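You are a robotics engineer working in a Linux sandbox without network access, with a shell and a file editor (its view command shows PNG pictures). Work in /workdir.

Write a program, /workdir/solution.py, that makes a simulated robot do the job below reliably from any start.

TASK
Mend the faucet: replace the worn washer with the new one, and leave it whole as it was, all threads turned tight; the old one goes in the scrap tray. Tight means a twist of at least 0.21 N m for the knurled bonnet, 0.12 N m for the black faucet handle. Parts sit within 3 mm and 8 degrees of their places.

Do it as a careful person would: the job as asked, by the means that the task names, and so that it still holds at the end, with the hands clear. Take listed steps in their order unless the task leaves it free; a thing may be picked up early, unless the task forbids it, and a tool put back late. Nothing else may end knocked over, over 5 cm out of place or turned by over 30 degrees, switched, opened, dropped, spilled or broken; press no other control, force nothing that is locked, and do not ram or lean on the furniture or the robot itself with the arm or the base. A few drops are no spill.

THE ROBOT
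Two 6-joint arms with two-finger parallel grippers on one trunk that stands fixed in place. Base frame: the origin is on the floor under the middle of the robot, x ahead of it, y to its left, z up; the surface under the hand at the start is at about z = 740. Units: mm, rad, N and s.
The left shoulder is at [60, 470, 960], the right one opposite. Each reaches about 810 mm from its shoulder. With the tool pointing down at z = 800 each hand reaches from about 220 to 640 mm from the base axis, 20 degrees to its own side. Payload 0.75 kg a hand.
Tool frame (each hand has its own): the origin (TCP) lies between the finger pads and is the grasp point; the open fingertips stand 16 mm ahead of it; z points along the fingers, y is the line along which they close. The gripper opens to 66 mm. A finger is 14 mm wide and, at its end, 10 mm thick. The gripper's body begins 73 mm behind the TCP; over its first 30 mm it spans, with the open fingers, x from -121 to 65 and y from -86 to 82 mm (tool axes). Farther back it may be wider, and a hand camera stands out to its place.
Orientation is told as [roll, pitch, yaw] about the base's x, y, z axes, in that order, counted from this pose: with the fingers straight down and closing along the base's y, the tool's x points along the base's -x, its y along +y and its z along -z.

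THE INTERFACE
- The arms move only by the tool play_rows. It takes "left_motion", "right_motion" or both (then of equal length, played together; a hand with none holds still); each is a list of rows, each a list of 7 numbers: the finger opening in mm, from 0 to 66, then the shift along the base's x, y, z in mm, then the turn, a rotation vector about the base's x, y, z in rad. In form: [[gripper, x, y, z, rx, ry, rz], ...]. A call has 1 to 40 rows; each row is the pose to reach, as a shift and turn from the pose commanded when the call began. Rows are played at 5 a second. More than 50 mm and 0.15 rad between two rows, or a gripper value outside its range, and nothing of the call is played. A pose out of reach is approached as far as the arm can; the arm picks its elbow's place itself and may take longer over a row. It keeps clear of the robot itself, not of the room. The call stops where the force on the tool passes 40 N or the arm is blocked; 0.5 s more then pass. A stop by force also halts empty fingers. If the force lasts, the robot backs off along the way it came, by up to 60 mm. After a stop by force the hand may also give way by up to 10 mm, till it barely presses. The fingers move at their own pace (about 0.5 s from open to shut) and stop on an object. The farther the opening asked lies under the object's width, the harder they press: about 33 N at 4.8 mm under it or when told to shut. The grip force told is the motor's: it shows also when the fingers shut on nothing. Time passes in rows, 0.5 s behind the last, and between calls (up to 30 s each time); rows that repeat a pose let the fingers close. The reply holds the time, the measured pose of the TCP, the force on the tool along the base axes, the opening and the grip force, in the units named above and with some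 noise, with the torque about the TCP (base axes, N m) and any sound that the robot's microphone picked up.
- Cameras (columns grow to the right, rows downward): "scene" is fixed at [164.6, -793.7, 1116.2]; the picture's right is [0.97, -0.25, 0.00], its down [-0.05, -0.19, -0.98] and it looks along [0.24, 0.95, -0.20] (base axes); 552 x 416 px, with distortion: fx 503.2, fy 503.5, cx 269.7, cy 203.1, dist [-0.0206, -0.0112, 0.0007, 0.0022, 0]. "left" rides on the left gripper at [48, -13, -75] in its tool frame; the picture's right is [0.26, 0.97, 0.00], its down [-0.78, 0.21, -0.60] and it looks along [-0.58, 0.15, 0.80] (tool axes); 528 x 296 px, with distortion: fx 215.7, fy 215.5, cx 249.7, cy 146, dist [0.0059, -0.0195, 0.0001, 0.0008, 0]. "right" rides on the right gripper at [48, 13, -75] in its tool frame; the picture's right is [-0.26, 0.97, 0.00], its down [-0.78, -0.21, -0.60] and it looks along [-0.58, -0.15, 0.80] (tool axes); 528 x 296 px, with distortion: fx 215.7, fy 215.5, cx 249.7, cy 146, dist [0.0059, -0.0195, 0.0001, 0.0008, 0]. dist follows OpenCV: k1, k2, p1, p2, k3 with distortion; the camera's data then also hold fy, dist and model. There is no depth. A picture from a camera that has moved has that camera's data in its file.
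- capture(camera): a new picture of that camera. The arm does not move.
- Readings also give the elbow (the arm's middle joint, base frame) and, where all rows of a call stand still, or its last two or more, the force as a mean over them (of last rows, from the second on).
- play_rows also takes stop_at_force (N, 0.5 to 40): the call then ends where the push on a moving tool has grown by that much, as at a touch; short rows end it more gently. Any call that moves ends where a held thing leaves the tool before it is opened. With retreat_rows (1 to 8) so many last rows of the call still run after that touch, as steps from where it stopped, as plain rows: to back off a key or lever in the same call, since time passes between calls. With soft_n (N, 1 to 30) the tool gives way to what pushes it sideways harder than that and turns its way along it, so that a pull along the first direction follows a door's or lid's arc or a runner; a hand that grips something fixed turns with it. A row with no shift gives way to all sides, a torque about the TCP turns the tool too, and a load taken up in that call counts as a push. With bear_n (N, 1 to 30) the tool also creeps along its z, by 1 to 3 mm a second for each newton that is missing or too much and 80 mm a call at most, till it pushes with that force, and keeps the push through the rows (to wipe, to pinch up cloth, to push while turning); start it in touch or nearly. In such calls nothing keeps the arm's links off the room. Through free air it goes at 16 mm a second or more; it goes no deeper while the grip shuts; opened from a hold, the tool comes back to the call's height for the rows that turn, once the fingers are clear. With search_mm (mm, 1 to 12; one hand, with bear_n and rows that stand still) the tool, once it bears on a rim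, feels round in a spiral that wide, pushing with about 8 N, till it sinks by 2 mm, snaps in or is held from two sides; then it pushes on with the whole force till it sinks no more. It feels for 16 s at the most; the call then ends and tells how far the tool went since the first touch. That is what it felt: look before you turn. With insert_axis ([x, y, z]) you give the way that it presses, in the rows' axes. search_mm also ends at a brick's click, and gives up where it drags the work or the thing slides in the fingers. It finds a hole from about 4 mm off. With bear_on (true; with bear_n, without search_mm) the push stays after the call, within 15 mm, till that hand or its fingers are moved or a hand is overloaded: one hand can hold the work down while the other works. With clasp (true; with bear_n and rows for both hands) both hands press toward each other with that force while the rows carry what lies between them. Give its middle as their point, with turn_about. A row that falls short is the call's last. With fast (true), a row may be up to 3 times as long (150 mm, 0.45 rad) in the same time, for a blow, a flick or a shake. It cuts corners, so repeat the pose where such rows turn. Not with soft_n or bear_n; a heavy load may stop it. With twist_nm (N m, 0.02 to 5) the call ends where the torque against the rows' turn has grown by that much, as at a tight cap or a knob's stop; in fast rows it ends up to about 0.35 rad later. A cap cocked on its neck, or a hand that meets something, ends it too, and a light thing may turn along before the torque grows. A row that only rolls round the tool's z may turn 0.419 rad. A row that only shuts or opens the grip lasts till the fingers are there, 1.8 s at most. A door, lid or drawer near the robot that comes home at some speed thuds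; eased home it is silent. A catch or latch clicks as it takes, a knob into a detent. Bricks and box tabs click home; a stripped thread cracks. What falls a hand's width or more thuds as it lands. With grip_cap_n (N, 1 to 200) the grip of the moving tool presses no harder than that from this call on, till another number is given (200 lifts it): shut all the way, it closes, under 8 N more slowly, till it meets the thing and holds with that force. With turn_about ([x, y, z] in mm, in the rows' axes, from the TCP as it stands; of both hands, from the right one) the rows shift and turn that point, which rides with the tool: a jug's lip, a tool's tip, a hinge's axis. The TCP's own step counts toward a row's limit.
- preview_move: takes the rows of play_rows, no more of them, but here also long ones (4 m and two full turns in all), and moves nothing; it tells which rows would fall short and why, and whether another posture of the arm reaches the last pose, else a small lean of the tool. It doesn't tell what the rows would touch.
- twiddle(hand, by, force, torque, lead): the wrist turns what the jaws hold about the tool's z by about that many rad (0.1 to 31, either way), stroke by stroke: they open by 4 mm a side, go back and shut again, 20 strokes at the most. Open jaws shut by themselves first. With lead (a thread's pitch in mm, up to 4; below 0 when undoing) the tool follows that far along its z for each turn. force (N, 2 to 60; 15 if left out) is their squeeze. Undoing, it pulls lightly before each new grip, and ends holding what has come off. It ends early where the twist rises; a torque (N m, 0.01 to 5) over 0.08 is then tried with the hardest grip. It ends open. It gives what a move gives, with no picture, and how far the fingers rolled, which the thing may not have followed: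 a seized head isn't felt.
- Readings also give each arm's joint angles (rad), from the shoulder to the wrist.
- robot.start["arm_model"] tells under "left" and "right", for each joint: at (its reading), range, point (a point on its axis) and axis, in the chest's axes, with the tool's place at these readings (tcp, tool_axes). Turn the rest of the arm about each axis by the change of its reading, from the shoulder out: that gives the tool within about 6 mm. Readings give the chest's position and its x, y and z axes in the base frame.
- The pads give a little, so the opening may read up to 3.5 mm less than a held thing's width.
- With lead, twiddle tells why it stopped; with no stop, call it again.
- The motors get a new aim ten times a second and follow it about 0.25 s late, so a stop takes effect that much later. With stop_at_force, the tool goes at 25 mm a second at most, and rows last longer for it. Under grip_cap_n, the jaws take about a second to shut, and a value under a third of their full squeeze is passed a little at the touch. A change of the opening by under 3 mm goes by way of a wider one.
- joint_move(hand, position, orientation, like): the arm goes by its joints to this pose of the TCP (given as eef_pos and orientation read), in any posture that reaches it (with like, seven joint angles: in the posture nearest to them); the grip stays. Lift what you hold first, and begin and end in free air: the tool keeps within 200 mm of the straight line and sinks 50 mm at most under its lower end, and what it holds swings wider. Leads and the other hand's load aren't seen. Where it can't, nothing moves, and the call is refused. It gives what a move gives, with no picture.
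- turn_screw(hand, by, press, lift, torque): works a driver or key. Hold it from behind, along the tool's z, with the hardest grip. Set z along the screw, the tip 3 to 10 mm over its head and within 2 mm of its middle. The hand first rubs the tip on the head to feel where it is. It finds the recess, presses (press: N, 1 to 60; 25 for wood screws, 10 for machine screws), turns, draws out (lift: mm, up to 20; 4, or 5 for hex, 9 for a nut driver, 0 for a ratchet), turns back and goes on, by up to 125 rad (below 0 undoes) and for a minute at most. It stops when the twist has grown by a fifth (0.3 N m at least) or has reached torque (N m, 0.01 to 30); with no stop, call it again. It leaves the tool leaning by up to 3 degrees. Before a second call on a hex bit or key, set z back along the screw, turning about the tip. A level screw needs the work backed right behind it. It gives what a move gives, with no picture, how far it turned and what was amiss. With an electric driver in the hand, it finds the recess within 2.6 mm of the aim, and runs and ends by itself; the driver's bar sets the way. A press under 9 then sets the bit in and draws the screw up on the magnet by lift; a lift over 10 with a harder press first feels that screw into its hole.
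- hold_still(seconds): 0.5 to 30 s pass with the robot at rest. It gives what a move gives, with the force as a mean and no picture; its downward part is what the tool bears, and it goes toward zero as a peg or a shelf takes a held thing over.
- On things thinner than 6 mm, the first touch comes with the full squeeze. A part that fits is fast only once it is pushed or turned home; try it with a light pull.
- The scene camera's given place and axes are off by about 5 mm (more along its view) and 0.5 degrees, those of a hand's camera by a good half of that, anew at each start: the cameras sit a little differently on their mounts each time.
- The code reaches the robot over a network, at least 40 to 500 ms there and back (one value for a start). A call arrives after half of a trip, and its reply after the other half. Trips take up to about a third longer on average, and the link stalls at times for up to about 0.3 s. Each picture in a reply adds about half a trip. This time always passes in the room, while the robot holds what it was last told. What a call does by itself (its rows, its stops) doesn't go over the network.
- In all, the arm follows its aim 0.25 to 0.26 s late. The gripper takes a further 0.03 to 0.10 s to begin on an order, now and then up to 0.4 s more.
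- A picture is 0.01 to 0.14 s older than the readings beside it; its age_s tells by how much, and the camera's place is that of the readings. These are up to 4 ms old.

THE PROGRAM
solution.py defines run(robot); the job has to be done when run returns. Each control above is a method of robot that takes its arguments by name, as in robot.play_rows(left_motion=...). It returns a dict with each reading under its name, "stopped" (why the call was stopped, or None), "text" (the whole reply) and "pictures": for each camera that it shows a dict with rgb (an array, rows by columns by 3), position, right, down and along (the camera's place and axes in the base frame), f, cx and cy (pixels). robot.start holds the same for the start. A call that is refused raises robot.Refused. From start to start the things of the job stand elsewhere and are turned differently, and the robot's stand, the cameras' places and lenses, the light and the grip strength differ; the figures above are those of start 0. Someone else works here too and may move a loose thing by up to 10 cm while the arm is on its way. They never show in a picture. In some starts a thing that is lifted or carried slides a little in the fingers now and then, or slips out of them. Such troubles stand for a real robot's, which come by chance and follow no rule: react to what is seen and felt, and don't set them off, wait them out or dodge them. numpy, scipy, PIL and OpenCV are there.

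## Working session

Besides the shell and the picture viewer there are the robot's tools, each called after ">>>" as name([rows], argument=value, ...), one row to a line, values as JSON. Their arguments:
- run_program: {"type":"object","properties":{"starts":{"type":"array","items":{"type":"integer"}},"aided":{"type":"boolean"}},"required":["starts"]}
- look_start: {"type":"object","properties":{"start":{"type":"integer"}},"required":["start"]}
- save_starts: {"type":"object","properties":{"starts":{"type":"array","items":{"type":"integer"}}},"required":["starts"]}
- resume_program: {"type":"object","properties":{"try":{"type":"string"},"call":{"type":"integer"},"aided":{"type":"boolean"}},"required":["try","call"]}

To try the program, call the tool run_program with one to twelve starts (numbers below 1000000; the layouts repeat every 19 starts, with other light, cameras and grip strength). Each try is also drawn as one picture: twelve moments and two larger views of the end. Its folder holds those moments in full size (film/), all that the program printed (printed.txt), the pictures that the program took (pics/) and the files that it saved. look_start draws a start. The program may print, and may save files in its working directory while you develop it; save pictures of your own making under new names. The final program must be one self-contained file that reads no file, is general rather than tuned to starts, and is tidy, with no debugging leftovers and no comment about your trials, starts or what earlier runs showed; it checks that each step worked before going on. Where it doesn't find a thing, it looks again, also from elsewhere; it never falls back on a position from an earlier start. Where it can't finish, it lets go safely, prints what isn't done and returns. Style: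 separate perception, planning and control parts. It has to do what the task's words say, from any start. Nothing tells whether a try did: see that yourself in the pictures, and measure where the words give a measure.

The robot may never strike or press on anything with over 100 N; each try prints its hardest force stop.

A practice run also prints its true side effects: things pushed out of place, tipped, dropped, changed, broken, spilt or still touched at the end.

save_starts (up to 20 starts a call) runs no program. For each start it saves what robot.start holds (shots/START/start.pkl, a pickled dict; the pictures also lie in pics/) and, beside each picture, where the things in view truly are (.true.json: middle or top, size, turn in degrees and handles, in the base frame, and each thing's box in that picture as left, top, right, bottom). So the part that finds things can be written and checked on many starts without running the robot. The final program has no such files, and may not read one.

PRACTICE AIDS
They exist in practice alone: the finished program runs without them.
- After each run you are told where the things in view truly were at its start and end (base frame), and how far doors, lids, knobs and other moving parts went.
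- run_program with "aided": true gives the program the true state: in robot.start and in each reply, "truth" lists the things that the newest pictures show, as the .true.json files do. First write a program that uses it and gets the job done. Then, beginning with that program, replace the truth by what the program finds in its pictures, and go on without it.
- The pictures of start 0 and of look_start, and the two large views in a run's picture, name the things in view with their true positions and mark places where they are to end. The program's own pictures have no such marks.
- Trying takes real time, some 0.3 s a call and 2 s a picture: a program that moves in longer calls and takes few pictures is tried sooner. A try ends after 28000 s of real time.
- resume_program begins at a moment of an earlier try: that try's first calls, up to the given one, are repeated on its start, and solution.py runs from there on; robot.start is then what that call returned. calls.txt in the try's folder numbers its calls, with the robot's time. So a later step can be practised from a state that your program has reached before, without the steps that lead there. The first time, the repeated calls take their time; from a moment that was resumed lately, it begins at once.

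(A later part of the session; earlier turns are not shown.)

```bash
cd /workdir && cat src/30_vision* src/40_finding*
```

```text
# =====================================================================================
# Perception: fitting shapes to pictures
# =====================================================================================

SAMPLE_PX = 3.0  # spacing of the outline points in a picture
EDGE_NOISE_PX = 0.9
EDGE_TRUST = 0.04  # how much of their weight the edges found so far keep in a wide search; some may be the wrong ones
RANDOM = np.random.default_rng(0)


class Body:
    """A thing at rest, in the room or (held) in the tool's frame, with its pose and how well that is known."""

    def __init__(self, solids, pose, spread=(0, 0, 0, 0, 0, 0), held=False):
        self.solids, self.guess, self.held = solids, pose, held
        self.spread = np.maximum(np.array(spread, float), 1e-6)
        self.errors = np.zeros(6)

    @property
    def pose(self):
        return self.guess.nudged(self.errors)

    def move(self, motion):
        self.guess, self.errors = motion @ self.pose, np.zeros(6)

    @property
    def surface(self):
        return self.pose.out(np.concatenate([solid.surface for solid in self.solids]))

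    @property
    def bottom(self):
        return self.surface[:, 2].min()


def picture_pose(picture):
    axes = np.array([picture["right"], picture["down"], picture["along"]], float).T
    return Pose(picture["position"], nearest_rotation(axes))


class Shot:
    """A picture and the bodies that it may show; errors is the camera's own slack in it."""

    HAND_SLACK = [0.3, 0.3, 0.3, 0.0015, 0.0015, 0.0015]
    FIXED_SLACK = [5.0, 5.0, 5.0, 0.009, 0.009, 0.009]

    def __init__(self, picture, bodies, arm=None, angles=None, opening=None):
        self.picture, self.opening = picture, opening
        self.rgb = np.asarray(picture["rgb"], np.float32) / 255
        self.smooth = cv2.GaussianBlur(self.rgb, (0, 0), 0.7)
        self.size = np.array(self.rgb.shape[1::-1])
        self.focus = np.array([picture["f"], picture.get("fy", picture["f"])])
        self.middle = np.array([picture["cx"], picture["cy"]])
        self.distortion = np.array(picture.get("dist", np.zeros(5)), float)
        self.told = picture_pose(picture)
        self.arm, self.angles = arm, angles
        self.fingers = Body(finger_solids(opening), Pose(), held=True) if arm else None
        self.bodies = list(bodies) + ([self.fingers] if arm else [])
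        self.errors, self.spread = np.zeros(6), np.array(self.HAND_SLACK if arm else self.FIXED_SLACK)
        self.matches = {}

    @property
    def camera(self):
        if self.arm is None:
            return self.told.nudged(self.errors)
        return (self.arm.true_pose(self.angles) @ self.arm.mount).nudged(self.errors)

    def relation(self, body):
        """A body's pose in the camera's frame."""
        return (self.arm.mount if body.held else self.camera).inverse() @ body.pose

    def pixels(self, points):
        """Where points of the camera's frame show; those far out of view land far outside the picture."""
        flat = points[..., :2] / np.maximum(points[..., 2:], 1e-3)
        x, y = np.clip(flat[..., 0], -1.6, 1.6), np.clip(flat[..., 1], -1.6, 1.6)
        k1, k2, p1, p2, k3 = self.distortion
        square = np.minimum(x * x + y * y, 2.6)
        bulge = square * (k1 + square * (k2 + square * k3))
        flat = flat + np.stack([x * bulge + 2 * p1 * x * y + p2 * (square + 2 * x * x),
                                y * bulge + 2 * p2 * x * y + p1 * (square + 2 * y * y)], -1)
        return flat * self.focus + self.middle

    def inside(self, pixels, margin=2):
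        return np.all((pixels >= margin) & (pixels <= self.size - 1 - margin), -1)

    def hidden(self, points, bodies=None, dark_only=False):
        """Which points of the camera's frame lie behind one of the bodies."""
        hidden = np.zeros(len(points), bool)
        for body in self.bodies if bodies is None else bodies:
            relation = self.relation(body)
            eye, local = relation.into(np.zeros(3)), relation.into(points)
            for solid in body.solids:
                if not dark_only or solid.look == DARK or body is self.fingers:
                    hidden |= solid.hides(eye, local)
        return hidden

    def outline(self, body, among=None):
        """The visible outline of a body: points in its frame, outward normals in the picture, and looks."""
        relation = self.relation(body)
        eye = relation.into(np.zeros(3))
        shown = [solid for solid in body.solids if solid.look is not None]
        pieces = [solid.outline(eye, SAMPLE_PX * length(eye - solid.middle) / self.focus[0]) for solid in shown]
        points, tangents, outward = gathered(pieces)
        looks = np.concatenate([np.full(len(piece[0]), solid.look) for piece, solid in zip(pieces, shown)])
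        seen, tangents, outward = relation.out(points), tangents @ relation.R.T, outward @ relation.R.T
        across = unit(np.cross(seen, tangents))
        across *= np.sign((across * outward).sum(1, keepdims=True))
        along = self.pixels(seen + 0.1 * tangents) - self.pixels(seen)
        normals = unit(along[:, ::-1] * [1, -1])
        normals *= np.sign(((self.pixels(seen + 0.1 * across) - self.pixels(seen)) * normals).sum(1, keepdims=True))
        beside = across * 2.0 * seen[:, 2:] / self.focus[0]
        others = [other for other in (self.bodies if among is None else among) if other is not body]
        good = (seen[:, 2] > 5) & ~self.hidden(seen, [body] + others)
        good &= ~self.hidden(0.98 * (seen + beside), others) & ~self.hidden(0.98 * (seen - beside), others)
        good &= (looks != DARK) | ~self.hidden(5 * (seen + beside), [body] + others, dark_only=True)
        return points[good], normals[good], looks[good]

    def match(self, body, reach):
        """Seek the picture's edge within reach pixels of each outline point."""
        points, normals, looks = self.outline(body)
        pixels = self.pixels(self.relation(body).out(points))
        keep = self.inside(pixels, 3)
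        points, normals, looks, pixels = points[keep], normals[keep], looks[keep], pixels[keep]
        if not len(points):
            self.matches[body] = Matches(points, pixels, normals, np.zeros(0))
            return
        steps = np.arange(-reach - 1, reach + 1.01, 0.5)
        line = pixels[:, None] + steps[:, None] * normals[:, None]
        tangents = normals[:, None, ::-1] * [1, -1]
        profile = sum(sample(self.smooth, line + shift * tangents) for shift in (-1, 0, 1)) / 3
        slope, steps = profile[:, 2:] - profile[:, :-2], steps[1:-1]
        strength = np.where(looks[:, None] == EITHER, np.linalg.norm(slope, axis=2),
                            looks[:, None] * slope.sum(2) / np.sqrt(3))
        contrast = strength / (profile[:, 1:-1].mean(2) + 0.04)
        peak = (strength[:, 1:-1] >= strength[:, :-2]) & (strength[:, 1:-1] > strength[:, 2:])
        merit = peak * np.minimum(contrast[:, 1:-1], 0.6) * np.exp(-0.5 * (steps[1:-1] / (0.8 * reach)) ** 2)
        rows, best = np.arange(len(points)), merit.argmax(1) + 1
        before, at, after = (strength[rows, best + k] for k in (-1, 0, 1))
        offset = steps[best] + 0.25 * np.clip((before - after) / np.minimum(before - 2 * at + after, -1e-9), -2, 2)
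        weights = np.clip((contrast[rows, best] - 0.04) / 0.15, 0, 1) * (merit.max(1) > 0)
        self.matches[body] = Matches(points, pixels + offset[:, None] * normals, normals, weights)

    def rates(self, body, points):
        """Where a body's points show, and how they move in the picture with each estimate's errors."""
        camera = self.arm.mount if body.held else self.camera
        places = body.pose.out(points)
        seen = camera.into(places)
        pixels = self.pixels(seen)
        per_mm = np.stack([self.pixels(seen + 0.01 * axis) - pixels for axis in camera.R], -1) / 0.01

        def about(pivot):
            return np.concatenate([per_mm, np.cross((places - pivot)[:, None], per_mm)], -1)

        rates, by_camera = {body: about(body.pose.p)}, -about(camera.p)
        if body.held:
            rates[self.arm] = np.concatenate([np.zeros_like(by_camera), by_camera], -1)
            return pixels, rates
        rates[self] = by_camera
        if self.arm:
            tool, by_joint = self.arm.chain(self.angles + self.arm.errors[:6])
            rates[self.arm] = np.concatenate([-about(tool.p) @ by_joint, by_camera @ np.kron(np.eye(2), tool.R)], -1)
        return pixels, rates

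    def misses(self, body):
        matches = self.matches[body]
        return ((self.pixels(self.relation(body).out(matches.points)) - matches.pixels) * matches.normals).sum(1)

    def support(self, body):
        """How many of a body's outline points lie on an edge, and how many there are."""
        weights = self.matches[body].weights
        return float((weights * (np.abs(self.misses(body)) < 1.0)).sum()), len(weights)

    def evidence(self, body):
        """How much of the picture's edges a body's outline explains; what it covers twice counts once."""
        matches = self.matches[body]
        fits = matches.weights * np.exp(-self.misses(body) ** 2)
        near = np.linalg.norm(matches.pixels[:, None] - matches.pixels, axis=2) / SAMPLE_PX
        return float((fits / np.maximum(1, np.maximum(1 - near, 0).sum(1)) - 0.2).sum())

    def mask(self, bodies, margin=3):
        """Which pixels show one of these bodies, or lie close beside it."""
        mask = np.zeros(self.size[::-1], np.uint8)
        for body in bodies:
            for solid in body.solids:
                points = self.relation(body).out(solid.surface)
                pixels = np.clip(self.pixels(points[points[:, 2] > 2]), -4000, 4000)
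                if len(pixels):
                    cv2.fillConvexPoly(mask, cv2.convexHull(pixels.round().astype(np.int32)), 1)
        return cv2.dilate(mask, np.ones((2 * margin + 1,) * 2, np.uint8)) > 0

    def visible(self, places):
        """Where places in the room show in the picture, and which of them are in sight."""
        seen = self.camera.into(places)
        pixels = self.pixels(seen)
        return pixels, self.inside(pixels) & (seen[:, 2] > 0) & ~self.hidden(seen)


def gradients(levels, blur, mask):
    """The gradients of one or two levels of a picture, capped in strength and left blank under a mask."""
    slopes = [np.stack(np.gradient(cv2.GaussianBlur(level, (0, 0), blur))[::-1], -1) for level in levels]
    field = np.concatenate(slopes, -1)
    return field / np.maximum(np.linalg.norm(field, axis=-1, keepdims=True), 0.2 / blur) * ~mask[..., None]


class Matches:
    def __init__(self, points, pixels, normals, weights):
        self.points, self.pixels, self.normals, self.weights = points, pixels, normals, weights


def sample(image, pixels):
    """The image's values at a two-dimensional array of pixel places."""
    pixels = np.asarray(pixels, np.float32)
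    return np.concatenate([cv2.remap(image, part[..., 0], part[..., 1], cv2.INTER_LINEAR)
                           for part in np.array_split(pixels, len(pixels) // 30000 + 1)])


def edge_scores(field, pixels, normals, looks):
    """How well each trial's outline points (trials x points x 2) lie on fitting edges, from -1 to 1."""
    across = (sample(field, pixels).reshape(*pixels.shape[:2], -1, 2) * normals[:, None]).sum(-1)
    return np.where(looks == EITHER, 0.6 * (np.linalg.norm(across, axis=-1) - 0.2), looks * across[..., 0]).mean(-1)


class Fit:
    """A least-squares estimate of bodies' poses, and perhaps of an arm's errors, from the edges in shots."""

    def __init__(self, free):
        self.free, self.shots, self.sought = list(free), [], {}

    def slices(self):
        ends = np.cumsum([len(item.errors) for item in self.free + self.shots])
        return {item: slice(end - len(item.errors), end) for item, end in zip(self.free + self.shots, ends)}, ends[-1]

    def jacobian(self, shot, body, points):
        slices, count = self.slices()
        pixels, rates = shot.rates(body, points)
        jacobian = np.zeros((len(points), 2, count))
        for item in rates.keys() & slices.keys():
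            jacobian[:, :, slices[item]] = rates[item]
        return pixels, jacobian

    def equations(self, tolerance, trust=1.0):
        items = self.free + self.shots
        stiffness = np.concatenate([item.spread for item in items]) ** -2.0
        matrix, pull = np.diag(stiffness), -stiffness * np.concatenate([item.errors for item in items])
        for shot in self.shots:
            for body, matches in shot.matches.items():
                if body in self.sought[shot] and len(matches.points):
                    pixels, jacobian = self.jacobian(shot, body, matches.points)
                    misses = ((pixels - matches.pixels) * matches.normals).sum(1)
                    rows = np.einsum("ni,nij->nj", matches.normals, jacobian)
                    weights = trust * matches.weights / (1 + (misses / tolerance) ** 2) / EDGE_NOISE_PX ** 2
                    matrix += rows.T @ (rows * weights[:, None])
                    pull -= rows.T @ (misses * weights)
        return matrix, pull

    def apply(self, step):
        for item, part in self.slices()[0].items():
            item.errors = item.errors + step[part]

    def refine(self, shots, reaches=(4, 3, 2, 2)):
        for reach in reaches:
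            for shot in shots:
                for body in self.sought[shot]:
                    shot.match(body, reach)
            for _ in range(2):
                self.apply(np.linalg.solve(*self.equations(0.3 * reach)))

    def snap(self, shot, body, tint, trials=20000):
        """Jump to the likely estimate under which a body's outline lies best on a shot's edges."""
        among = [other for other in shot.bodies if other is not shot.fingers]
        points, normals, looks = (part[::2] for part in shot.outline(body, among))
        pixels, jacobian = self.jacobian(shot, body, points)
        keep = shot.inside(pixels, -40)
        if keep.sum() < 6:
            return
        pixels, jacobian, normals, looks = pixels[keep], jacobian[keep], normals[keep], looks[keep]
        root = np.linalg.cholesky(np.linalg.inv(self.equations(1.0, EDGE_TRUST)[0]))
        left, sizes, right = np.linalg.svd((jacobian @ root).reshape(-1, len(root)), full_matrices=False)
        modes = (left[:, :6] * sizes[:6]).T.astype(np.float32)
        spreads = sizes[:6] / np.sqrt(len(pixels))
        if spreads[0] < 1.0:
            return
        mask = shot.mask([shot.fingers] if shot.arm and body is not shot.fingers else [])

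        def scores(draws, blur):
            trial = pixels.astype(np.float32) + (draws.astype(np.float32) @ modes).reshape(len(draws), -1, 2)
            field = gradients([tint(shot.smooth)], blur, mask)
            return edge_scores(field, trial, normals, looks) - 0.002 * (draws ** 2).sum(1)

        draws = 1.4 * RANDOM.standard_normal((int(min(trials, 300 * spreads[0] * spreads[1] + 300)), 6))
        for blur, jitter in ((2.5, 2.0), (1.6, 1.2), (1.2, 0.6)):
            draws = np.repeat(draws[np.argsort(-scores(draws, blur))[:40]], 60, axis=0)
            draws += RANDOM.standard_normal(draws.shape) * np.minimum(jitter / (spreads + 1e-9), 0.5)
        self.apply(root @ right[:6].T @ draws[scores(draws, 1.2).argmax()])

    def add(self, shot, body, tint=None):
        """Seek a body in a shot: close to where it is expected or, with a tint to go by, wherever it is likely."""
        if shot not in self.shots:
            self.shots.append(shot)
            self.sought[shot] = []
        if tint:
            self.snap(shot, body, tint)
        self.sought[shot].append(body)
        self.refine(self.shots if tint else [shot])

    def support(self, body):
        """The share of a body's outline that lies on edges, over all shots."""
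        counts = np.array([shot.support(body) for shot in self.shots if body in self.sought[shot]]).sum(0)
        return counts[0] / max(counts[1], 10)
# =====================================================================================
# Perception: finding things
# =====================================================================================

FAUCET_SCORE = 0.33  # the least edge score at which the faucet counts as seen
THING_MERIT = 1.05  # the least sum of edge score, support and evidence at which a loose thing does
TRAY_REDNESS = 0.8  # no wood is as red as this
score_of = itemgetter(0)


def grid(middle, radius, step):
    """Level places in a square round a middle."""
    steps = np.arange(-radius + step / 2, radius, step)
    return middle + np.stack(np.meshgrid(steps, steps, [0.0]), -1).reshape(-1, 3)


def slide(shot, field, body, shifts, among=()):
    """The edge scores of a body's outline under each of some shifts, and where the outline then shows."""
    points, normals, looks = (part[::len(part) // 100 + 1] for part in shot.outline(body, among))
    if len(points) < 6:
        return np.zeros(len(shifts)), np.zeros((len(shifts), 1, 2))
    relation = shot.relation(body)
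    pixels = shot.pixels(np.float32(relation.out(points) + (shifts @ body.pose.R @ relation.R.T)[:, None]))
    return edge_scores(field, pixels, normals, looks), pixels


def search(shot, level, mask, solids, rests, middle, radius, blur):
    """Slide a shape over a level square, in each rest; (score, pose) of where it fits the shot, the best first."""
    field, camera, found = gradients([level], blur, mask), shot.camera, []
    tile = 2 * radius / np.ceil(2 * radius / (0.25 * length(camera.p - middle)))
    for centre in grid(middle, radius, tile):
        if not shot.inside(shot.pixels(camera.into(centre)), -30):
            continue
        shifts = grid(np.zeros(3), tile / 2, 1.2 * blur * length(camera.p - centre) / shot.focus[0])
        for rest in rests:
            scores, pixels = slide(shot, field, Body(solids, rest.shifted(centre)), shifts)
            in_sight = sample(np.float32(~mask), pixels[None, scores.argmax()]).mean()
            found.append((float(scores.max() / max(in_sight, 0.6)), rest.shifted(centre + shifts[scores.argmax()])))
    return sorted(found, key=score_of, reverse=True)


def spot_faucet(shot):
    """The whole faucet, roughly, wherever it stands on the table before the robot; None if it is not seen."""
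    rests = [upright((0, 0, 0), yaw) for yaw in (-0.3, 0, 0.3)]
    found = search(shot, brightness(shot.smooth), shot.mask(shot.bodies), WHOLE_FAUCET, rests,
                   np.array([430, 0, TABLE_Z]), 300, 1.6)
    if found and found[0][0] > FAUCET_SCORE:
        return Body(WHOLE_FAUCET, found[0][1], (20, 20, 5, 0, 0, 0.1))


def wood_level(shot, faucet, place):
    """Gives the function that tells the bare table's level in a tint, round a place."""
    places = faucet.out([(x, y, 0) for x in np.arange(*WORKPLACE[:, 0], 15) for y in np.arange(*WORKPLACE[:, 1], 15)])
    pixels, seen = shot.visible(places[np.argsort(np.linalg.norm(places - place, axis=1))])
    colours = sample(shot.smooth, pixels[None])[0]
    nearest = colours[seen & (redness(colours) < TRAY_REDNESS)][:150]
    return lambda tint: np.median(tint(nearest if len(nearest) > 20 else shot.smooth))


def has_colour(shot, mask, colour, places, faucet):
    pixels, seen = shot.visible(places)
    seen &= sample(np.float32(mask), pixels[None])[0] == 0
    if seen.mean() < 0.25:
        return False
    colours, wood = sample(shot.smooth, pixels[None, seen]), wood_level(shot, faucet, places.mean(0))
    return all(low < np.median(tint(colours)) - wood(tint) < high for tint, (low, high) in colour.items())


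def candidates(shot, kind, guise, faucet, middle, radius):
    """The (score, pose) of what has a thing's outline and colour on the table round middle, the best first."""
    level, wood = kind.tint(shot.smooth), wood_level(shot, faucet, middle)(kind.tint)
    level = np.minimum(level, wood + 0.2) if guise.face[0].look == DARK else np.maximum(level, wood - 0.2)
    middle = np.r_[middle[:2], faucet.p[2]]
    size = np.ptp(Body(kind.solids, Pose()).surface[:, 0]) * shot.focus[0] / length(shot.camera.p - middle)
    blur, mask = np.clip(size / 18, 1.1, 3), shot.mask(shot.bodies, 2)
    for score, pose in search(shot, level, mask, guise.face, guise.rests, middle, radius, blur):
        at_work = np.all(np.prod(faucet.into(pose.p)[:2] - WORKPLACE, axis=0) < 0)
        if score > 0.3 and at_work and has_colour(shot, mask, kind.colour, pose.out(guise.patch), faucet):
            yield score, pose


def spot(shots, kind, faucet, middle, radius, axis=Z):
    """A thing of this kind on the table round middle, whose axis is likely this one; None if none is seen."""
    trials = [(THING_MERIT, None)]
    for shot, guise in product(shots, kind.guises):
        likely = islice(candidates(shot, kind, guise, faucet, middle, radius), 6 // len(shots))
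        for (score, pose), end in product(likely, guise.ends):
            body = Body(kind.solids, pose @ end, (10, 10, 1.2, 0, 0, 0.1))
            fit = Fit([body])
            for each in shots:
                fit.add(each, body)
            merit = score + fit.support(body) + np.mean([each.evidence(body) for each in shots]) / 40
            trials.append((merit + guise.faint - 0.08 * (1 - axis @ body.pose.R[:, 2]), body))
    return max(trials, key=score_of)[1]


def holds_scrap(shot, tray):
    """Whether something of a washer's size lies on the red floor of the tray."""
    pixels, seen = shot.visible(tray.out([(x, y, 8) for x in range(-46, 47, 2) for y in range(-34, 35, 2)]))
    level = sample(redness(shot.smooth), pixels[None])[0][seen]
    return seen.mean() > 0.5 and (level < 0.55 * np.median(level)).sum() > 25


def is_over_tray(shot, faucet, place):
    """Whether the shot shows only the tray's red round a place."""
    pixels, seen = shot.visible(place + 20 * circle(20, 2))
    red = wood_level(shot, faucet, place)(redness) + 0.25
    return seen.mean() > 0.3 and np.mean(redness(sample(shot.smooth, pixels[None, seen])) > red) > 0.9


def is_bare(shot, faucet, place, radius, least_seen):
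    """Whether the shot shows nothing but wood within radius of a place, and at least a share of that."""
    places = grid(place, radius, 3.0)
    pixels, seen = shot.visible(places[np.linalg.norm(places - place, axis=1) < radius])
    seen &= sample(np.float32(shot.mask([body for body in shot.bodies if body.held], 8)), pixels[None])[0] == 0
    odd, wood = np.zeros(len(seen), bool), wood_level(shot, faucet, place)
    for tint, limit in ((redness, 0.09), (greyness, 0.33), (brightness, -0.9)):
        level = cv2.GaussianBlur(tint(shot.smooth), (0, 0), 1.0)
        odd |= (sample(level, pixels[None])[0] - wood(tint)) / limit > 1
    return seen.mean() >= least_seen and odd[seen].sum() < 0.04 * len(seen)


def place_camera(wide, narrow):
    """Learn roughly where a hand's camera sits, from what changes in its picture as the fingers close in."""
    change = np.abs(np.log(wide.smooth + 0.04) - np.log(narrow.smooth + 0.04)).max(2, keepdims=True)
    rgb = np.repeat(np.interp(change, (0.2, 0.9), (200, 50)), 3, axis=2)
    shot = Shot({**narrow.picture, "rgb": rgb}, [], narrow.arm, narrow.angles, narrow.opening)
    Fit([shot.arm]).add(shot, shot.fingers, brightness)


def spot_held(shot, part, guess):
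    """How a part sits in the fingers, which centre it but let it slide and pivot; None if it is not seen there."""
    def fitted(pose, spread, head_start=0):
        body = Body(part.solids, pose, spread, held=True)
        Fit([body]).add(shot, body)
        return shot.evidence(body) + head_start, body

    def slid(cant, pivot):
        body = Body(part.solids, guess.nudged(np.r_[0, 0, 0, cant, pivot, 0]), held=True)
        scores = slide(shot, field, body, shifts, [shot.fingers])[0] - (shifts ** 2).sum(1) / 16000 - pivot ** 2 / 20
        return scores.max(), body.pose.shifted(shifts[scores.argmax()])

    field = gradients([brightness(shot.smooth), 0.7 * greyness(shot.smooth)], 1.0, shot.mask([]))
    shifts = np.array([(x, 0, z) for x in np.arange(-10, 10.1, 0.5) for z in range(-10, 19)])
    trials = [fitted(guess, (1, 0.6, 1, 0.015, 0.02, 0), head_start=7)]
    for cant in (0, 0.03, -0.03):
        moved = sorted((slid(cant, pivot) for pivot in np.arange(-0.5, 0.5, 1.2 / max(part.foot, 17))), key=score_of)
        trials += [fitted(pose, (2, 1, 2, 0.02, 0.05, 0)) for _, pose in moved[-6:]]
        body = max(trials, key=score_of)[1]
        found, count = shot.support(body)
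        if found > 0.6 * count:
            break
    return body if found > 0.45 * count else None


def height_over_seat(shot, part, faucet):
    """How far a part on the stem is above its seat; None if it is not seen there."""
    stand = Body(STAND, faucet, (1, 1, 1, 0, 0, 0))
    body = Body(part.solids, faucet @ part.seated, (1, 1, 4, 0, 0, 0))
    shot.bodies = [stand, body, shot.fingers]
    fit = Fit([stand, body])
    fit.add(shot, stand)
    fit.add(shot, body, brightness)
    return body.errors[2] - stand.errors[2] if fit.support(body) > 0.3 else None
```

```bash
cd /workdir && cat src/50_control* src/60_planning*
```

```text
# =====================================================================================
# Control
# =====================================================================================

WIDE_OPEN = 66.0
GENTLE_GRIP, FULL_GRIP = 6.0, 200.0
ROW_MM, ROW_RAD, MOST_ROWS = 48.0, 0.14, 40  # the limits of play_rows
MISS_WEIGHTS = np.array([1, 1, 0.4, 50, 50, 10])  # what counts in a pose: the place across, and the tilt


class DeadBands:
    """Where each joint sticks: it rests within band of its command plus centre. Both are learnt as it moves."""

    SCATTER = 0.002  # how far a joint that slips ends from where it was expected

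    def __init__(self):
        self.centre = np.array([0.0, 0.013, 0.007, 0.0, 0.0, 0.0])
        self.band = np.array([0.003, 0.013, 0.008, 0.003, 0.004, 0.002])
        self.doubt = np.array([np.diag([0.002 + 0.2 * band, 0.0005 + 0.15 * band]) ** 2 for band in self.band])

    def command(self, angles, ways=0):
        """The command that drags the joints to angles in these directions; with none, it leaves them at ease there."""
        return angles - self.centre + ways * self.band

    def learn(self, goal, reached, ways, travel):
        for k in np.flatnonzero(ways):
            doubt = self.doubt[k] + np.diag([0.0005 + 0.004 * travel, 0.0003]) ** 2
            miss, weights = np.clip(reached[k] - goal[k], -0.012, 0.012), np.array([1.0, -ways[k]])
            gain = doubt @ weights / (weights @ doubt @ weights + self.SCATTER ** 2)
            self.centre[k] += gain[0] * miss
            self.band[k] = np.clip(self.band[k] + gain[1] * miss, 0.001, 0.04)
            self.doubt[k] = doubt - np.outer(gain, weights @ doubt)


class Hand:
    """One arm with its gripper and camera. Poses given to it and by it are true ones, not readings."""

    def __init__(self, robot, side):
        self.robot, self.side = robot, side
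        start = robot.start
        chest = Pose(start["chest position"], np.array(start["chest axes"]).T)
        self.arm = Arm(start["arm_model"][side], chest, picture_pose(start["pictures"][side]))
        self.bands = DeadBands()
        self.read(start)
        self.grip = WIDE_OPEN
        self.part = self.load = None  # the part that it carries, and that part's body
        self.anchor()

    def read(self, reply):
        roll, pitch, yaw = reply[f"{self.side}_orientation"]
        axes = turn(yaw * Z) @ turn(pitch * Y) @ turn(roll * X) @ TOOL_DOWN
        self.read_pose = Pose(reply[f"{self.side}_eef_pos"], axes)
        told = np.array(reply[f"{self.side}_joint angles"])[Arm.JOINTS]
        solved = self.arm.solve(self.read_pose, told)
        self.angles = told if solved is None else solved
        self.opening = reply[f"{self.side}_gripper_width"]
        self.reply = reply

    @property
    def pose(self):
        return self.arm.true_pose(self.angles)

    @property
    def has_lost_load(self):
        return self.load is not None and self.opening < 10

    def grips(self, part):
        return abs(self.opening - part.width) < 3.5

    def anchor(self):
        """Command the pose that the tool has, so that it is known what later rows count from."""
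        self.aim = self.arm.chain(self.bands.command(self.angles))[0]
        axes = self.aim.R @ TOOL_DOWN
        orientation = [np.arctan2(axes[2, 1], axes[2, 2]), -np.arcsin(axes[2, 0]), np.arctan2(axes[1, 0], axes[0, 0])]
        self.read(self.robot.joint_move(hand=self.side, position=self.aim.p.tolist(),
                                        orientation=[float(angle) for angle in orientation],
                                        like=np.insert(self.angles, 2, 0).tolist()))

    def look(self, bodies):
        picture = self.robot.capture(camera=self.side)["pictures"][self.side]
        return Shot(picture, bodies + [self.load] * bool(self.load), self.arm, self.angles, self.opening)

    def send(self, steps, **options):
        """Play rows of steps from the present aim; gives why that was stopped, if it was."""
        rows = [[self.grip, *np.asarray(step, float).tolist()] for step in steps]
        self.read(self.robot.play_rows(**{f"{self.side}_motion": rows}, **options))
        self.aim = self.aim.nudged(np.asarray(steps[-1], float))
        stopped = self.reply["stopped"] or ("out of reach" if "out of reach" in self.reply["text"] else "")
        if stopped:
            self.anchor()
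        return stopped

    def play(self, commands):
        """Send the joints through these commands, a row for each or more."""
        aims, last = [], self.aim
        for command in commands:
            step = last.step_to(self.arm.chain(command)[0])
            count = int(max(length(step[:3]) / ROW_MM, length(step[3:]) / ROW_RAD)) + 1
            aims += [last.nudged(step * (k + 1) / count) for k in range(count)]
            last = aims[-1]
        while aims:
            steps = [self.aim.step_to(aim) for aim in aims[:MOST_ROWS]]
            count = next((k for k, step in enumerate(steps) if length(step[3:]) > 2.5), MOST_ROWS)
            stopped, aims = self.send(steps[:count]), aims[count:]
            if self.has_lost_load:
                raise Trouble(f"the {self.part.name} has slipped out of the fingers")
            if stopped:
                raise Trouble(f"the {self.side} hand has been stopped on its way")

    def follow(self, path, free=True, ease=True):
        """Drag the joints along a path of angles, then leave them at ease. Only free moves teach the bands."""
        before, reached, ways, commands = self.angles, self.angles, np.zeros(6), []
        for angles in path:
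            moving = np.abs(angles - reached) > 0.00025
            ways, reached = np.where(moving, np.sign(angles - reached), ways), np.where(moving, angles, reached)
            commands.append(self.bands.command(angles, ways))
        self.play(commands + [commands[-1]] * 2 + [self.bands.command(path[-1])] * ease)
        if free:
            self.bands.learn(path[-1], self.angles, ways, np.abs(path[-1] - before)[1:3].max())

    def angles_for(self, pose):
        angles = self.arm.angles_for(self.arm.within_reach(pose, pose.p, 3), self.angles, 0.01)
        if angles is None:
            raise Trouble(f"the {self.side} hand does not reach {pose.p.round()}")
        return angles

    def glide(self, pose, pace=12.0, **options):
        """Go to a pose on a straight line, by pace mm a row."""
        start, step = self.pose, self.pose.step_to(pose)
        count = int(max(length(step[:3]), 200 * length(step[3:])) / pace) + 1
        self.follow([self.angles_for(start.nudged(step * (k + 1) / count)) for k in range(count)], **options)

    def miss(self, pose):
        return length(MISS_WEIGHTS * self.pose.step_to(pose))

    def correct(self, pose):
        """Step toward a nearby pose with those joints only whose move gains more than its scatter loses."""
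        tool, rates = self.arm.chain(self.angles + self.arm.errors[:6])
        miss, rates = MISS_WEIGHTS * tool.step_to(pose), MISS_WEIGHTS[:, None] * rates
        options = []
        for choice in range(1, 64):
            chosen = rates * (choice >> np.arange(6) & 1)
            change = np.linalg.pinv(chosen) @ miss
            options.append((length(miss - rates @ change) ** 2 + length(0.7 * DeadBands.SCATTER * chosen) ** 2, change))
        self.follow([self.angles + min(options, key=score_of)[1]])

    def settle(self, pose, tolerance=0.8, tries=10):
        """Go to a nearby pose in free air, and correct until the tool is within tolerance of it."""
        bands = deepcopy(self.bands)
        for attempt in range(tries):
            miss = self.miss(pose)
            if miss < tolerance * (1 + attempt / tries):
                break
            if miss > 5 and attempt > 3:
                self.bands = bands  # a hindered move teaches nothing true
                self.relax()
                raise Trouble(f"something is in the {self.side} hand's way")
            if miss < 6:
                self.correct(pose)
            else:
                self.glide(pose)

    def relax(self):
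        self.follow([self.angles], free=False)

    def sink(self, goal, push=7.0):
        """Go down over a pose step by step, till it is reached or the tool lags by push; how far above it that is."""
        push = min(push, length((goal.p - self.arm.shoulder)[:2]) / 70)  # near its shoulder the arm is stiffer
        left = aim = self.pose.p[2] - goal.p[2]
        while left > 1.0 and left - aim < push - 1:
            aim = max(min(aim, left) - np.clip(left, 2, 4), left - push)
            self.glide(goal.shifted(aim * Z), free=False)
            left = self.pose.p[2] - goal.p[2]
        if left - aim > 2:
            self.relax()
        return left

    def jiggle(self, pose, size=3.0):
        """Sweep to and fro across a pose, first along the arm and then sideways."""
        along = self.arm.inward(pose.p)
        wave = size * np.sin(np.linspace(0, 2 * np.pi, 15))
        shifts = [amount * way for way in (along, np.cross(Z, along)) for amount in wave]
        self.follow([self.angles_for(pose.shifted(shift)) for shift in shifts], free=False)

    def set_grip(self, opening, rows=2, **options):
        self.grip = float(np.clip(opening, 0, WIDE_OPEN))
        self.send([np.zeros(6)] * rows, **options)

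    def pinch(self, part):
        """Shut the fingers, gently till they are felt to have the part, lest it shoots away; whether they have it."""
        opening = self.grip
        self.set_grip(0, rows=8, grip_cap_n=GENTLE_GRIP)
        self.set_grip(0 if self.grips(part) else opening, grip_cap_n=FULL_GRIP)
        return self.grips(part)

    def let_go(self, opening):
        self.part = self.load = None
        self.set_grip(opening)

    def roll(self, by, pace=0.4, **options):
        """Turn the tool about its own axis, anticlockwise as seen from behind it; gives why that was stopped."""
        count = int(abs(by) / pace) + 1
        return self.send([np.r_[0, 0, 0, -by * (k + 1) / count * self.aim.R[:, 2]] for k in range(count)], **options)

    @property
    def yaw(self):
        return Pose(R=self.pose.R @ TOOL_DOWN).yaw

    @property
    def wound(self):
        """How far the last joint is turned from its middle, anticlockwise as seen from behind the tool."""
        return -self.angles[5] * np.sign(self.arm.axes[5] @ self.arm.tool.R[:, 2])
# =====================================================================================
# Planning
# =====================================================================================

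PICK_SLACK, STEM_SLACK = 24.0, 14.0  # how much wider than a part the fingers open on the table, and on the faucet


def gripper_boxes(opening):
    """Boxes round the gripper in the tool's frame, as pairs of a low and a high corner."""
    half = opening / 2
    finger = np.array([[(-7, half, -20), (8, half + 10, 16)], [(-13, half, -50), (30, half + 20, -20)],
                       [(-15, half, -73), (38, half + 50, -50)]])
    body = [[(-40, -86, -105), (40, 86, -73)],  # the fingers' rail
            [(30, -32, -102), (66, 32, -66)],  # the camera
            [(-125, -28, -142), (-30, 28, -75)],  # the bracket
            [(-45, -45, -150), (45, 45, -105)], [(-50, -50, -260), (50, 50, -150)]]  # the wrist
    return np.concatenate([finger, np.sort(finger * [1, -1, 1], axis=1), body])


class Room:
    """What stands in the hands' way: the table, the faucet, the loose things, the leaflet, and the robot's beam."""

    def __init__(self, faucet):
        self.faucet, self.things = faucet, {}
        self.peg = np.zeros(3)  # of the new washer's block

    def bodies(self, without=()):
        return [self.faucet] + [body for kind, body in self.things.items() if kind not in without]

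    def on_stem(self, height):
        """The place on the stem's axis at this height over the table."""
        return self.faucet.pose.out(height * Z)

    def hides(self, eye, place, without=()):
        return any(solid.hides(body.pose.into(eye), body.pose.into([place]))[0]
                   for body in self.bodies(without) for solid in body.solids)

    def gauge(self, opening, load=None, without=(), low=False):
        """A function that tells how near gripper and load come to anything; if low, they may touch the table."""
        points = np.concatenate([body.surface for body in self.bodies(without)])
        boxes = gripper_boxes(opening)
        if load:
            boxes = np.concatenate([boxes, [[load.surface.min(0), load.surface.max(0)]]])
        corners = np.array([(x, y, z) for pair in boxes for x in pair[:, 0] for y in pair[:, 1] for z in pair[:, 2]])
        above_fingers = corners[:, 2] < -60
        middles, halves = boxes.mean(1)[:, None], np.diff(boxes, axis=1) / 2

        def clearance(pose):
            places = pose.out(corners)
            ahead, aside, up = self.faucet.pose.into(places).T
            trunk = np.maximum(places[:, 0] - TRUNK_FRONT, places[:, 2] - TRUNK_TOP)
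            leaflet = np.maximum(LEAFLET_NEAREST + 0.33 * up - 0.12 * np.abs(aside) - ahead, up - LEAFLET_HEIGHT)
            gap = min(trunk.min(), leaflet.min(), (up[above_fingers] if low else up).min())
            if gap < 0:
                return gap
            beyond = np.maximum(np.abs(pose.into(points) - middles) - halves, 0)
            return min(gap, np.sqrt((beyond ** 2).sum(-1).min()))

        return clearance


def swing(start, goal, pace=0.05):
    """The joint angles, row by row, of a move that turns all joints evenly."""
    count = int(np.abs((goal - start) * [1, 1, 1, 0.6, 0.6, 0.45]).max() / pace) + 1
    return [start + (goal - start) * (k + 1) / count for k in range(count)]


def route(arm, start, goal, clearance, margin):
    """A path of joint angles from start to goal that keeps margin from everything, as far as its ends do."""
    ends = [arm.true_pose(start), arm.true_pose(goal)]
    gaps = [min(margin, clearance(end)) - 1.5 for end in ends]

    def clear(a, b):
        return all(clearance(pose) >= min(gap + 0.2 * length(pose.p - end.p) for gap, end in zip(gaps, ends)) or
                   clearance(pose) >= margin for pose in map(arm.true_pose, swing(a, b, 0.015)))

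    def stopovers(end, seed):
        shifts = [up * Z + back * way for up in (0, 40, 90, 160, 240) for back in (0, 60, 130)
                  for way in (arm.inward(end.p), unit(end.R[:, 0] * [1, 1, 0]))]
        found = (arm.angles_for(end.shifted(shift), seed) for shift in np.unique(np.round(shifts), axis=0))
        return [angles for angles in found if angles is not None and clear(seed, angles)]

    if clear(start, goal):
        return swing(start, goal)
    firsts, seconds = stopovers(ends[0], start), stopovers(ends[1], goal)
    ways = [(start, first, second, goal) for first in firsts for second in seconds]
    for way in sorted(ways, key=lambda way: np.abs(np.diff(way, axis=0)[:, :3]).sum()):
        if clear(way[1], way[2]):
            return swing(way[0], way[1]) + swing(way[1], way[2]) + swing(way[2], way[3])
    if margin > 8:
        return route(arm, start, goal, clearance, 0.7 * margin)
    raise Trouble("there is no free way for the hand")


def viewpoint(arm, target, distance, yaw, lean=0.0, roll=0.0, raised=0.15):
    """The tool's pose at which its camera has target at this distance, raised so far above the picture's middle."""
    axes = tool_pose((0, 0, 0), yaw, lean).R @ turn(roll * X)
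    sight = arm.mount.out(distance * unit(np.array([0, -raised, 1])))
    return Pose(target - axes @ sight, axes)


def views(arm, room, kind, target, distance, clearance, leans=(0, -0.2, 0.2, 0.4, 0.6, 0.8)):
    """Poses, the best first and each from another side, from which a hand's camera sees a thing at target."""
    sides = []
    for factor, lean, side in product((1, 1.3, 1.7), leans, (0, 0.6, -0.6, 1.2, -1.2)):
        pose = viewpoint(arm, target, factor * distance, arm.bearing(target) + side, lean, raised=0.3)
        if side not in sides and arm.angles_for(pose) is not None and clearance(pose) > 25:
            if not room.hides((pose @ arm.mount).p, target + 25 * Z, without=[kind]):
                sides.append(side)
                yield pose


YAWS = np.array([0, 1, -1, 2, -2, 3, -3, 4, -4, 5, -5, 6, -6]) * 0.4  # turns of the tool from the arm's bearing
LEANS = np.arange(-5, 8) * 0.1  # those at which the tool can grip something on the table
AWKWARD = 0.6  # the cost of a grasp beyond which a part is better brought to another place first
FALLEN = 0.5  # a part that is tilted by more does not stand on its foot
ON_ITS_SIDE = (np.pi / 2, 1.8, 1.9, 2.0)  # tilts from which a part that is let go comes to lie


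def grasp_pose(part, body, yaw, lean):
    """Where the tool grips a part on the table, with the fingertips no lower than the part."""
    tool = tool_pose(body.pose.p, yaw, lean)
    deepest = (body.pose.p[2] - body.bottom - 6 * abs(np.sin(lean))) / np.cos(lean) - FINGERTIP
    return tool.shifted(min(part.foot - part.grip, deepest) * tool.R[:, 2])


def hover_pose(part, grasp):
    """The pose behind a grasp from which the part is in plain sight, with the fingers clear over it."""
    return grasp.shifted(-max(40, part.height - part.grip + FINGERTIP + 20) * grasp.R[:, 2])


def holding_pose(load, place, yaw, tilt=0.0):
    """The tool's pose at which its load has its origin at place, and is upright but for this tilt."""
    axes = tool_pose(place, yaw).R
    axis = axes @ load.pose.R[:, 2]
    axes = turn(unit(np.cross(axis, Z)) * (np.arccos(np.clip(axis[2], -1, 1)) - tilt)) @ axes
    return Pose(place - axes @ load.pose.p, axes)


def setting_pose(load, place, yaw, tilt):
    """The tool's pose at which its load touches the table at place."""
    pose = holding_pose(load, place, yaw, tilt)
    points = pose.out(load.surface)
    return pose.shifted(place - np.r_[points[:, :2].mean(0), points[:, 2].min()])


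def setting_tilts(part):
    """The tilts at which a part may be let go, the best first: one that cannot be stood up is laid on its side."""
    return (0, part.steady / 2, part.steady) + ON_ITS_SIDE


def is_deep(load):
    """Whether the fingers hold a part by more than its upper edge."""
    return load.pose.p[2] < FINGERTIP + 2


def cheapest(arm, options, clearance, least=6.0):
    """Of (cost, poses, choice) options that the arm can take, the (cost, choice) that is best; nearness costs too."""
    best = (np.inf, None)
    for cost, poses, choice in sorted(options, key=score_of):
        if cost >= best[0]:
            break
        if all(arm.stretch(pose) < -4 and clearance(pose) > least for pose in poses):
            cost += 0.02 * max(0, 22 - min(map(clearance, poses)))
            if cost < best[0] and all(arm.angles_for(pose) is not None for pose in poses):
                best = (cost, choice)
    return best


def grasp_sides(room, body, bearing):
    """The turns of the tool from a bearing with which the fingers can shut: across a lying part, and past a peg."""
    axis, to_peg = body.pose.R[:, 2], (room.peg - body.pose.p)[:2]
    lying = abs(axis[2]) < 0.5
    if not (lying or 8 < length(to_peg) < 60):
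        return YAWS
    return wrap(heading(axis if lying else to_peg) - bearing + np.add.outer((0, np.pi), (0, 0.3, -0.3)).ravel())


def plan_grasp(arm, room, part, body):
    """The cost of the best grasp of a part, and its yaw and lean: the fingers point to its foot as nearly as can be."""
    bearing, axis, options = arm.bearing(body.pose.p), body.pose.R[:, 2], []
    for side, lean in product(grasp_sides(room, body, bearing), LEANS):
        grasp = grasp_pose(part, body, bearing + side, lean)
        askew = np.arccos(np.clip(-axis @ grasp.R[:, 2], -1, 1)) - max(0, body.pose.tilt - LEANS[-1])
        options.append((askew + 0.05 * abs(side), (grasp, hover_pose(part, grasp)), (bearing + side, lean)))
    return cheapest(arm, options, room.gauge(part.width + PICK_SLACK, without=[part], low=True))


def plan_setting(arm, room, part, load, place, tilts):
    """The yaw with which the tool best sets its load down at a place, and which of these tilts the load then has."""
    options = []
    for side, tilt in product(YAWS, tilts):
        choice = (arm.bearing(place) + side, tilt)
        pose = setting_pose(load, place, *choice)
        poses = (pose.shifted(-12 * Z), pose.shifted(50 * Z), hover_pose(part, pose))
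        if tilt in ON_ITS_SIDE:  # it has to lie so that it can be gripped for standing it up
            lying = pose @ load.pose
            grasp = tool_pose(lying.p + 3 * Z, heading(-lying.R[:, 2]), LEANS[-1])
            poses += (grasp, hover_pose(part, grasp))
        options.append((10 * tilt + 0.05 * abs(side), poses, choice))
    return cheapest(arm, options, room.gauge(part.width + PICK_SLACK, without=[part], low=True))[1]


def gate_pose(arm, room, pose, load):
    """The pose over this one at which fingers and load clear the stem's top, and amply so if the arm reaches."""
    lowest = pose.out(load.surface)[:, 2].min() if load else pose.p[2] - FINGERTIP
    gaps = (18, 14, 10, 8) if load else (5,)
    gates = [pose.shifted((room.on_stem(STEM_TOP + gap)[2] - lowest) * Z) for gap in gaps]
    gate = next((gate for gate in gates if arm.stretch(gate) < -10), gates[-1])
    return arm.within_reach(gate, room.on_stem(STEM_TOP))


def beside(arm, gate):
    """The pose from which a gate is entered, and to which it is left: a little higher, and nearer to the shoulder."""
    return gate.shifted(55 * arm.inward(gate.p) + 14 * Z)


def plan_insertion(arm, room, part, load):
    """The yaw with which the tool best slips its load over the stem."""
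    options = []
    for side in YAWS:
        yaw = arm.bearing(room.faucet.pose.p) + side
        pose = holding_pose(load, room.on_stem(STEM_TOP + part.foot), yaw)
        gate = gate_pose(arm, room, pose, load)
        options.append((0.05 * abs(side) + 0.01 * max(0, arm.stretch(pose) + 28), (gate, beside(arm, gate)), yaw))
    return cheapest(arm, options, room.gauge(part.width + STEM_SLACK))[1]


def plan_drop(arm, room, load):
    """The tool's pose at which its load is low in the tray, as near to the tray's middle as can be."""
    tray, options = room.things[TRAY].pose, []
    leans = (0, 0.2, -0.2, 0.4, -0.4, 0.6, 0.8)
    for x, y, height, side, lean in product((0, 14, -14, 28, -28), (0, 16, -16), (14, 26, 38), YAWS, leans):
        place = tray.out((x, y, height + 8 * abs(lean)))
        pose = tool_pose(place, arm.bearing(place) + side, lean)
        pose = pose.shifted(-pose.R @ load.pose.p)
        cost = 0.015 * np.hypot(x, y) + (height / 36) ** 2 + 0.5 * abs(lean) + 0.05 * abs(side)
        options.append((cost, (pose, pose.shifted(50 * Z)), pose))
    return cheapest(arm, options, room.gauge(WORN_WASHER.width + STEM_SLACK, low=True))[1]


def parking_places(arm, taker, room, part, load=None):
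    """Places, well apart, where an arm can set a part down for the taker; first the roomiest at which it stands."""
    faucet = room.faucet.pose
    places = faucet.out([(x, y, 0) for x in range(-175, 1, 10) for y in range(-250, 251, 10)])
    gaps = np.full(len(places), 90.0)
    for kind, body in [(None, room.faucet), *room.things.items()]:
        gap = np.linalg.norm(places[:, None, :2] - body.surface[::3, :2], axis=2).min(1)
        gaps = np.minimum(gaps, gap + (15 if kind in (TRAY, BONNET) else 0))
    reach, takers_reach, others_reach = (np.linalg.norm((places - shoulder)[:, :2], axis=1)
                                         for shoulder in (arm.shoulder, taker.shoulder, arm.shoulder * [1, -1, 1]))
    for_handing_over = (others_reach < 660) | (reach > 550)
    costs = 0.1 * np.linalg.norm(places - faucet.p, axis=1) + 0.5 * np.maximum(takers_reach - 550, 0) - gaps
    costs += 40 * for_handing_over if arm is taker else np.maximum(reach - 550, 0)
    fit = (gaps > 50) & (reach < 590) & (takers_reach < 660) & (places[:, 0] > TRUNK_FRONT + 80)
    load = load or Body(part.solids, Pose((part.grip - part.foot) * Z, TOOL_DOWN), held=True)
    tried, offered = [], []
    for place in places[fit][np.argsort(costs[fit])]:
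        if all(length(place - other) > 18 for other in tried):
            tried.append(place)
    for tilt, place in product(setting_tilts(part), tried):
        if all(length(place - other) > 40 for other in offered) and plan_setting(arm, room, part, load, place, [tilt]):
            if plan_grasp(taker, room, part, Body(part.solids, Pose(place + part.foot * Z)))[0] < AWKWARD:
                offered.append(place)
                yield place
```

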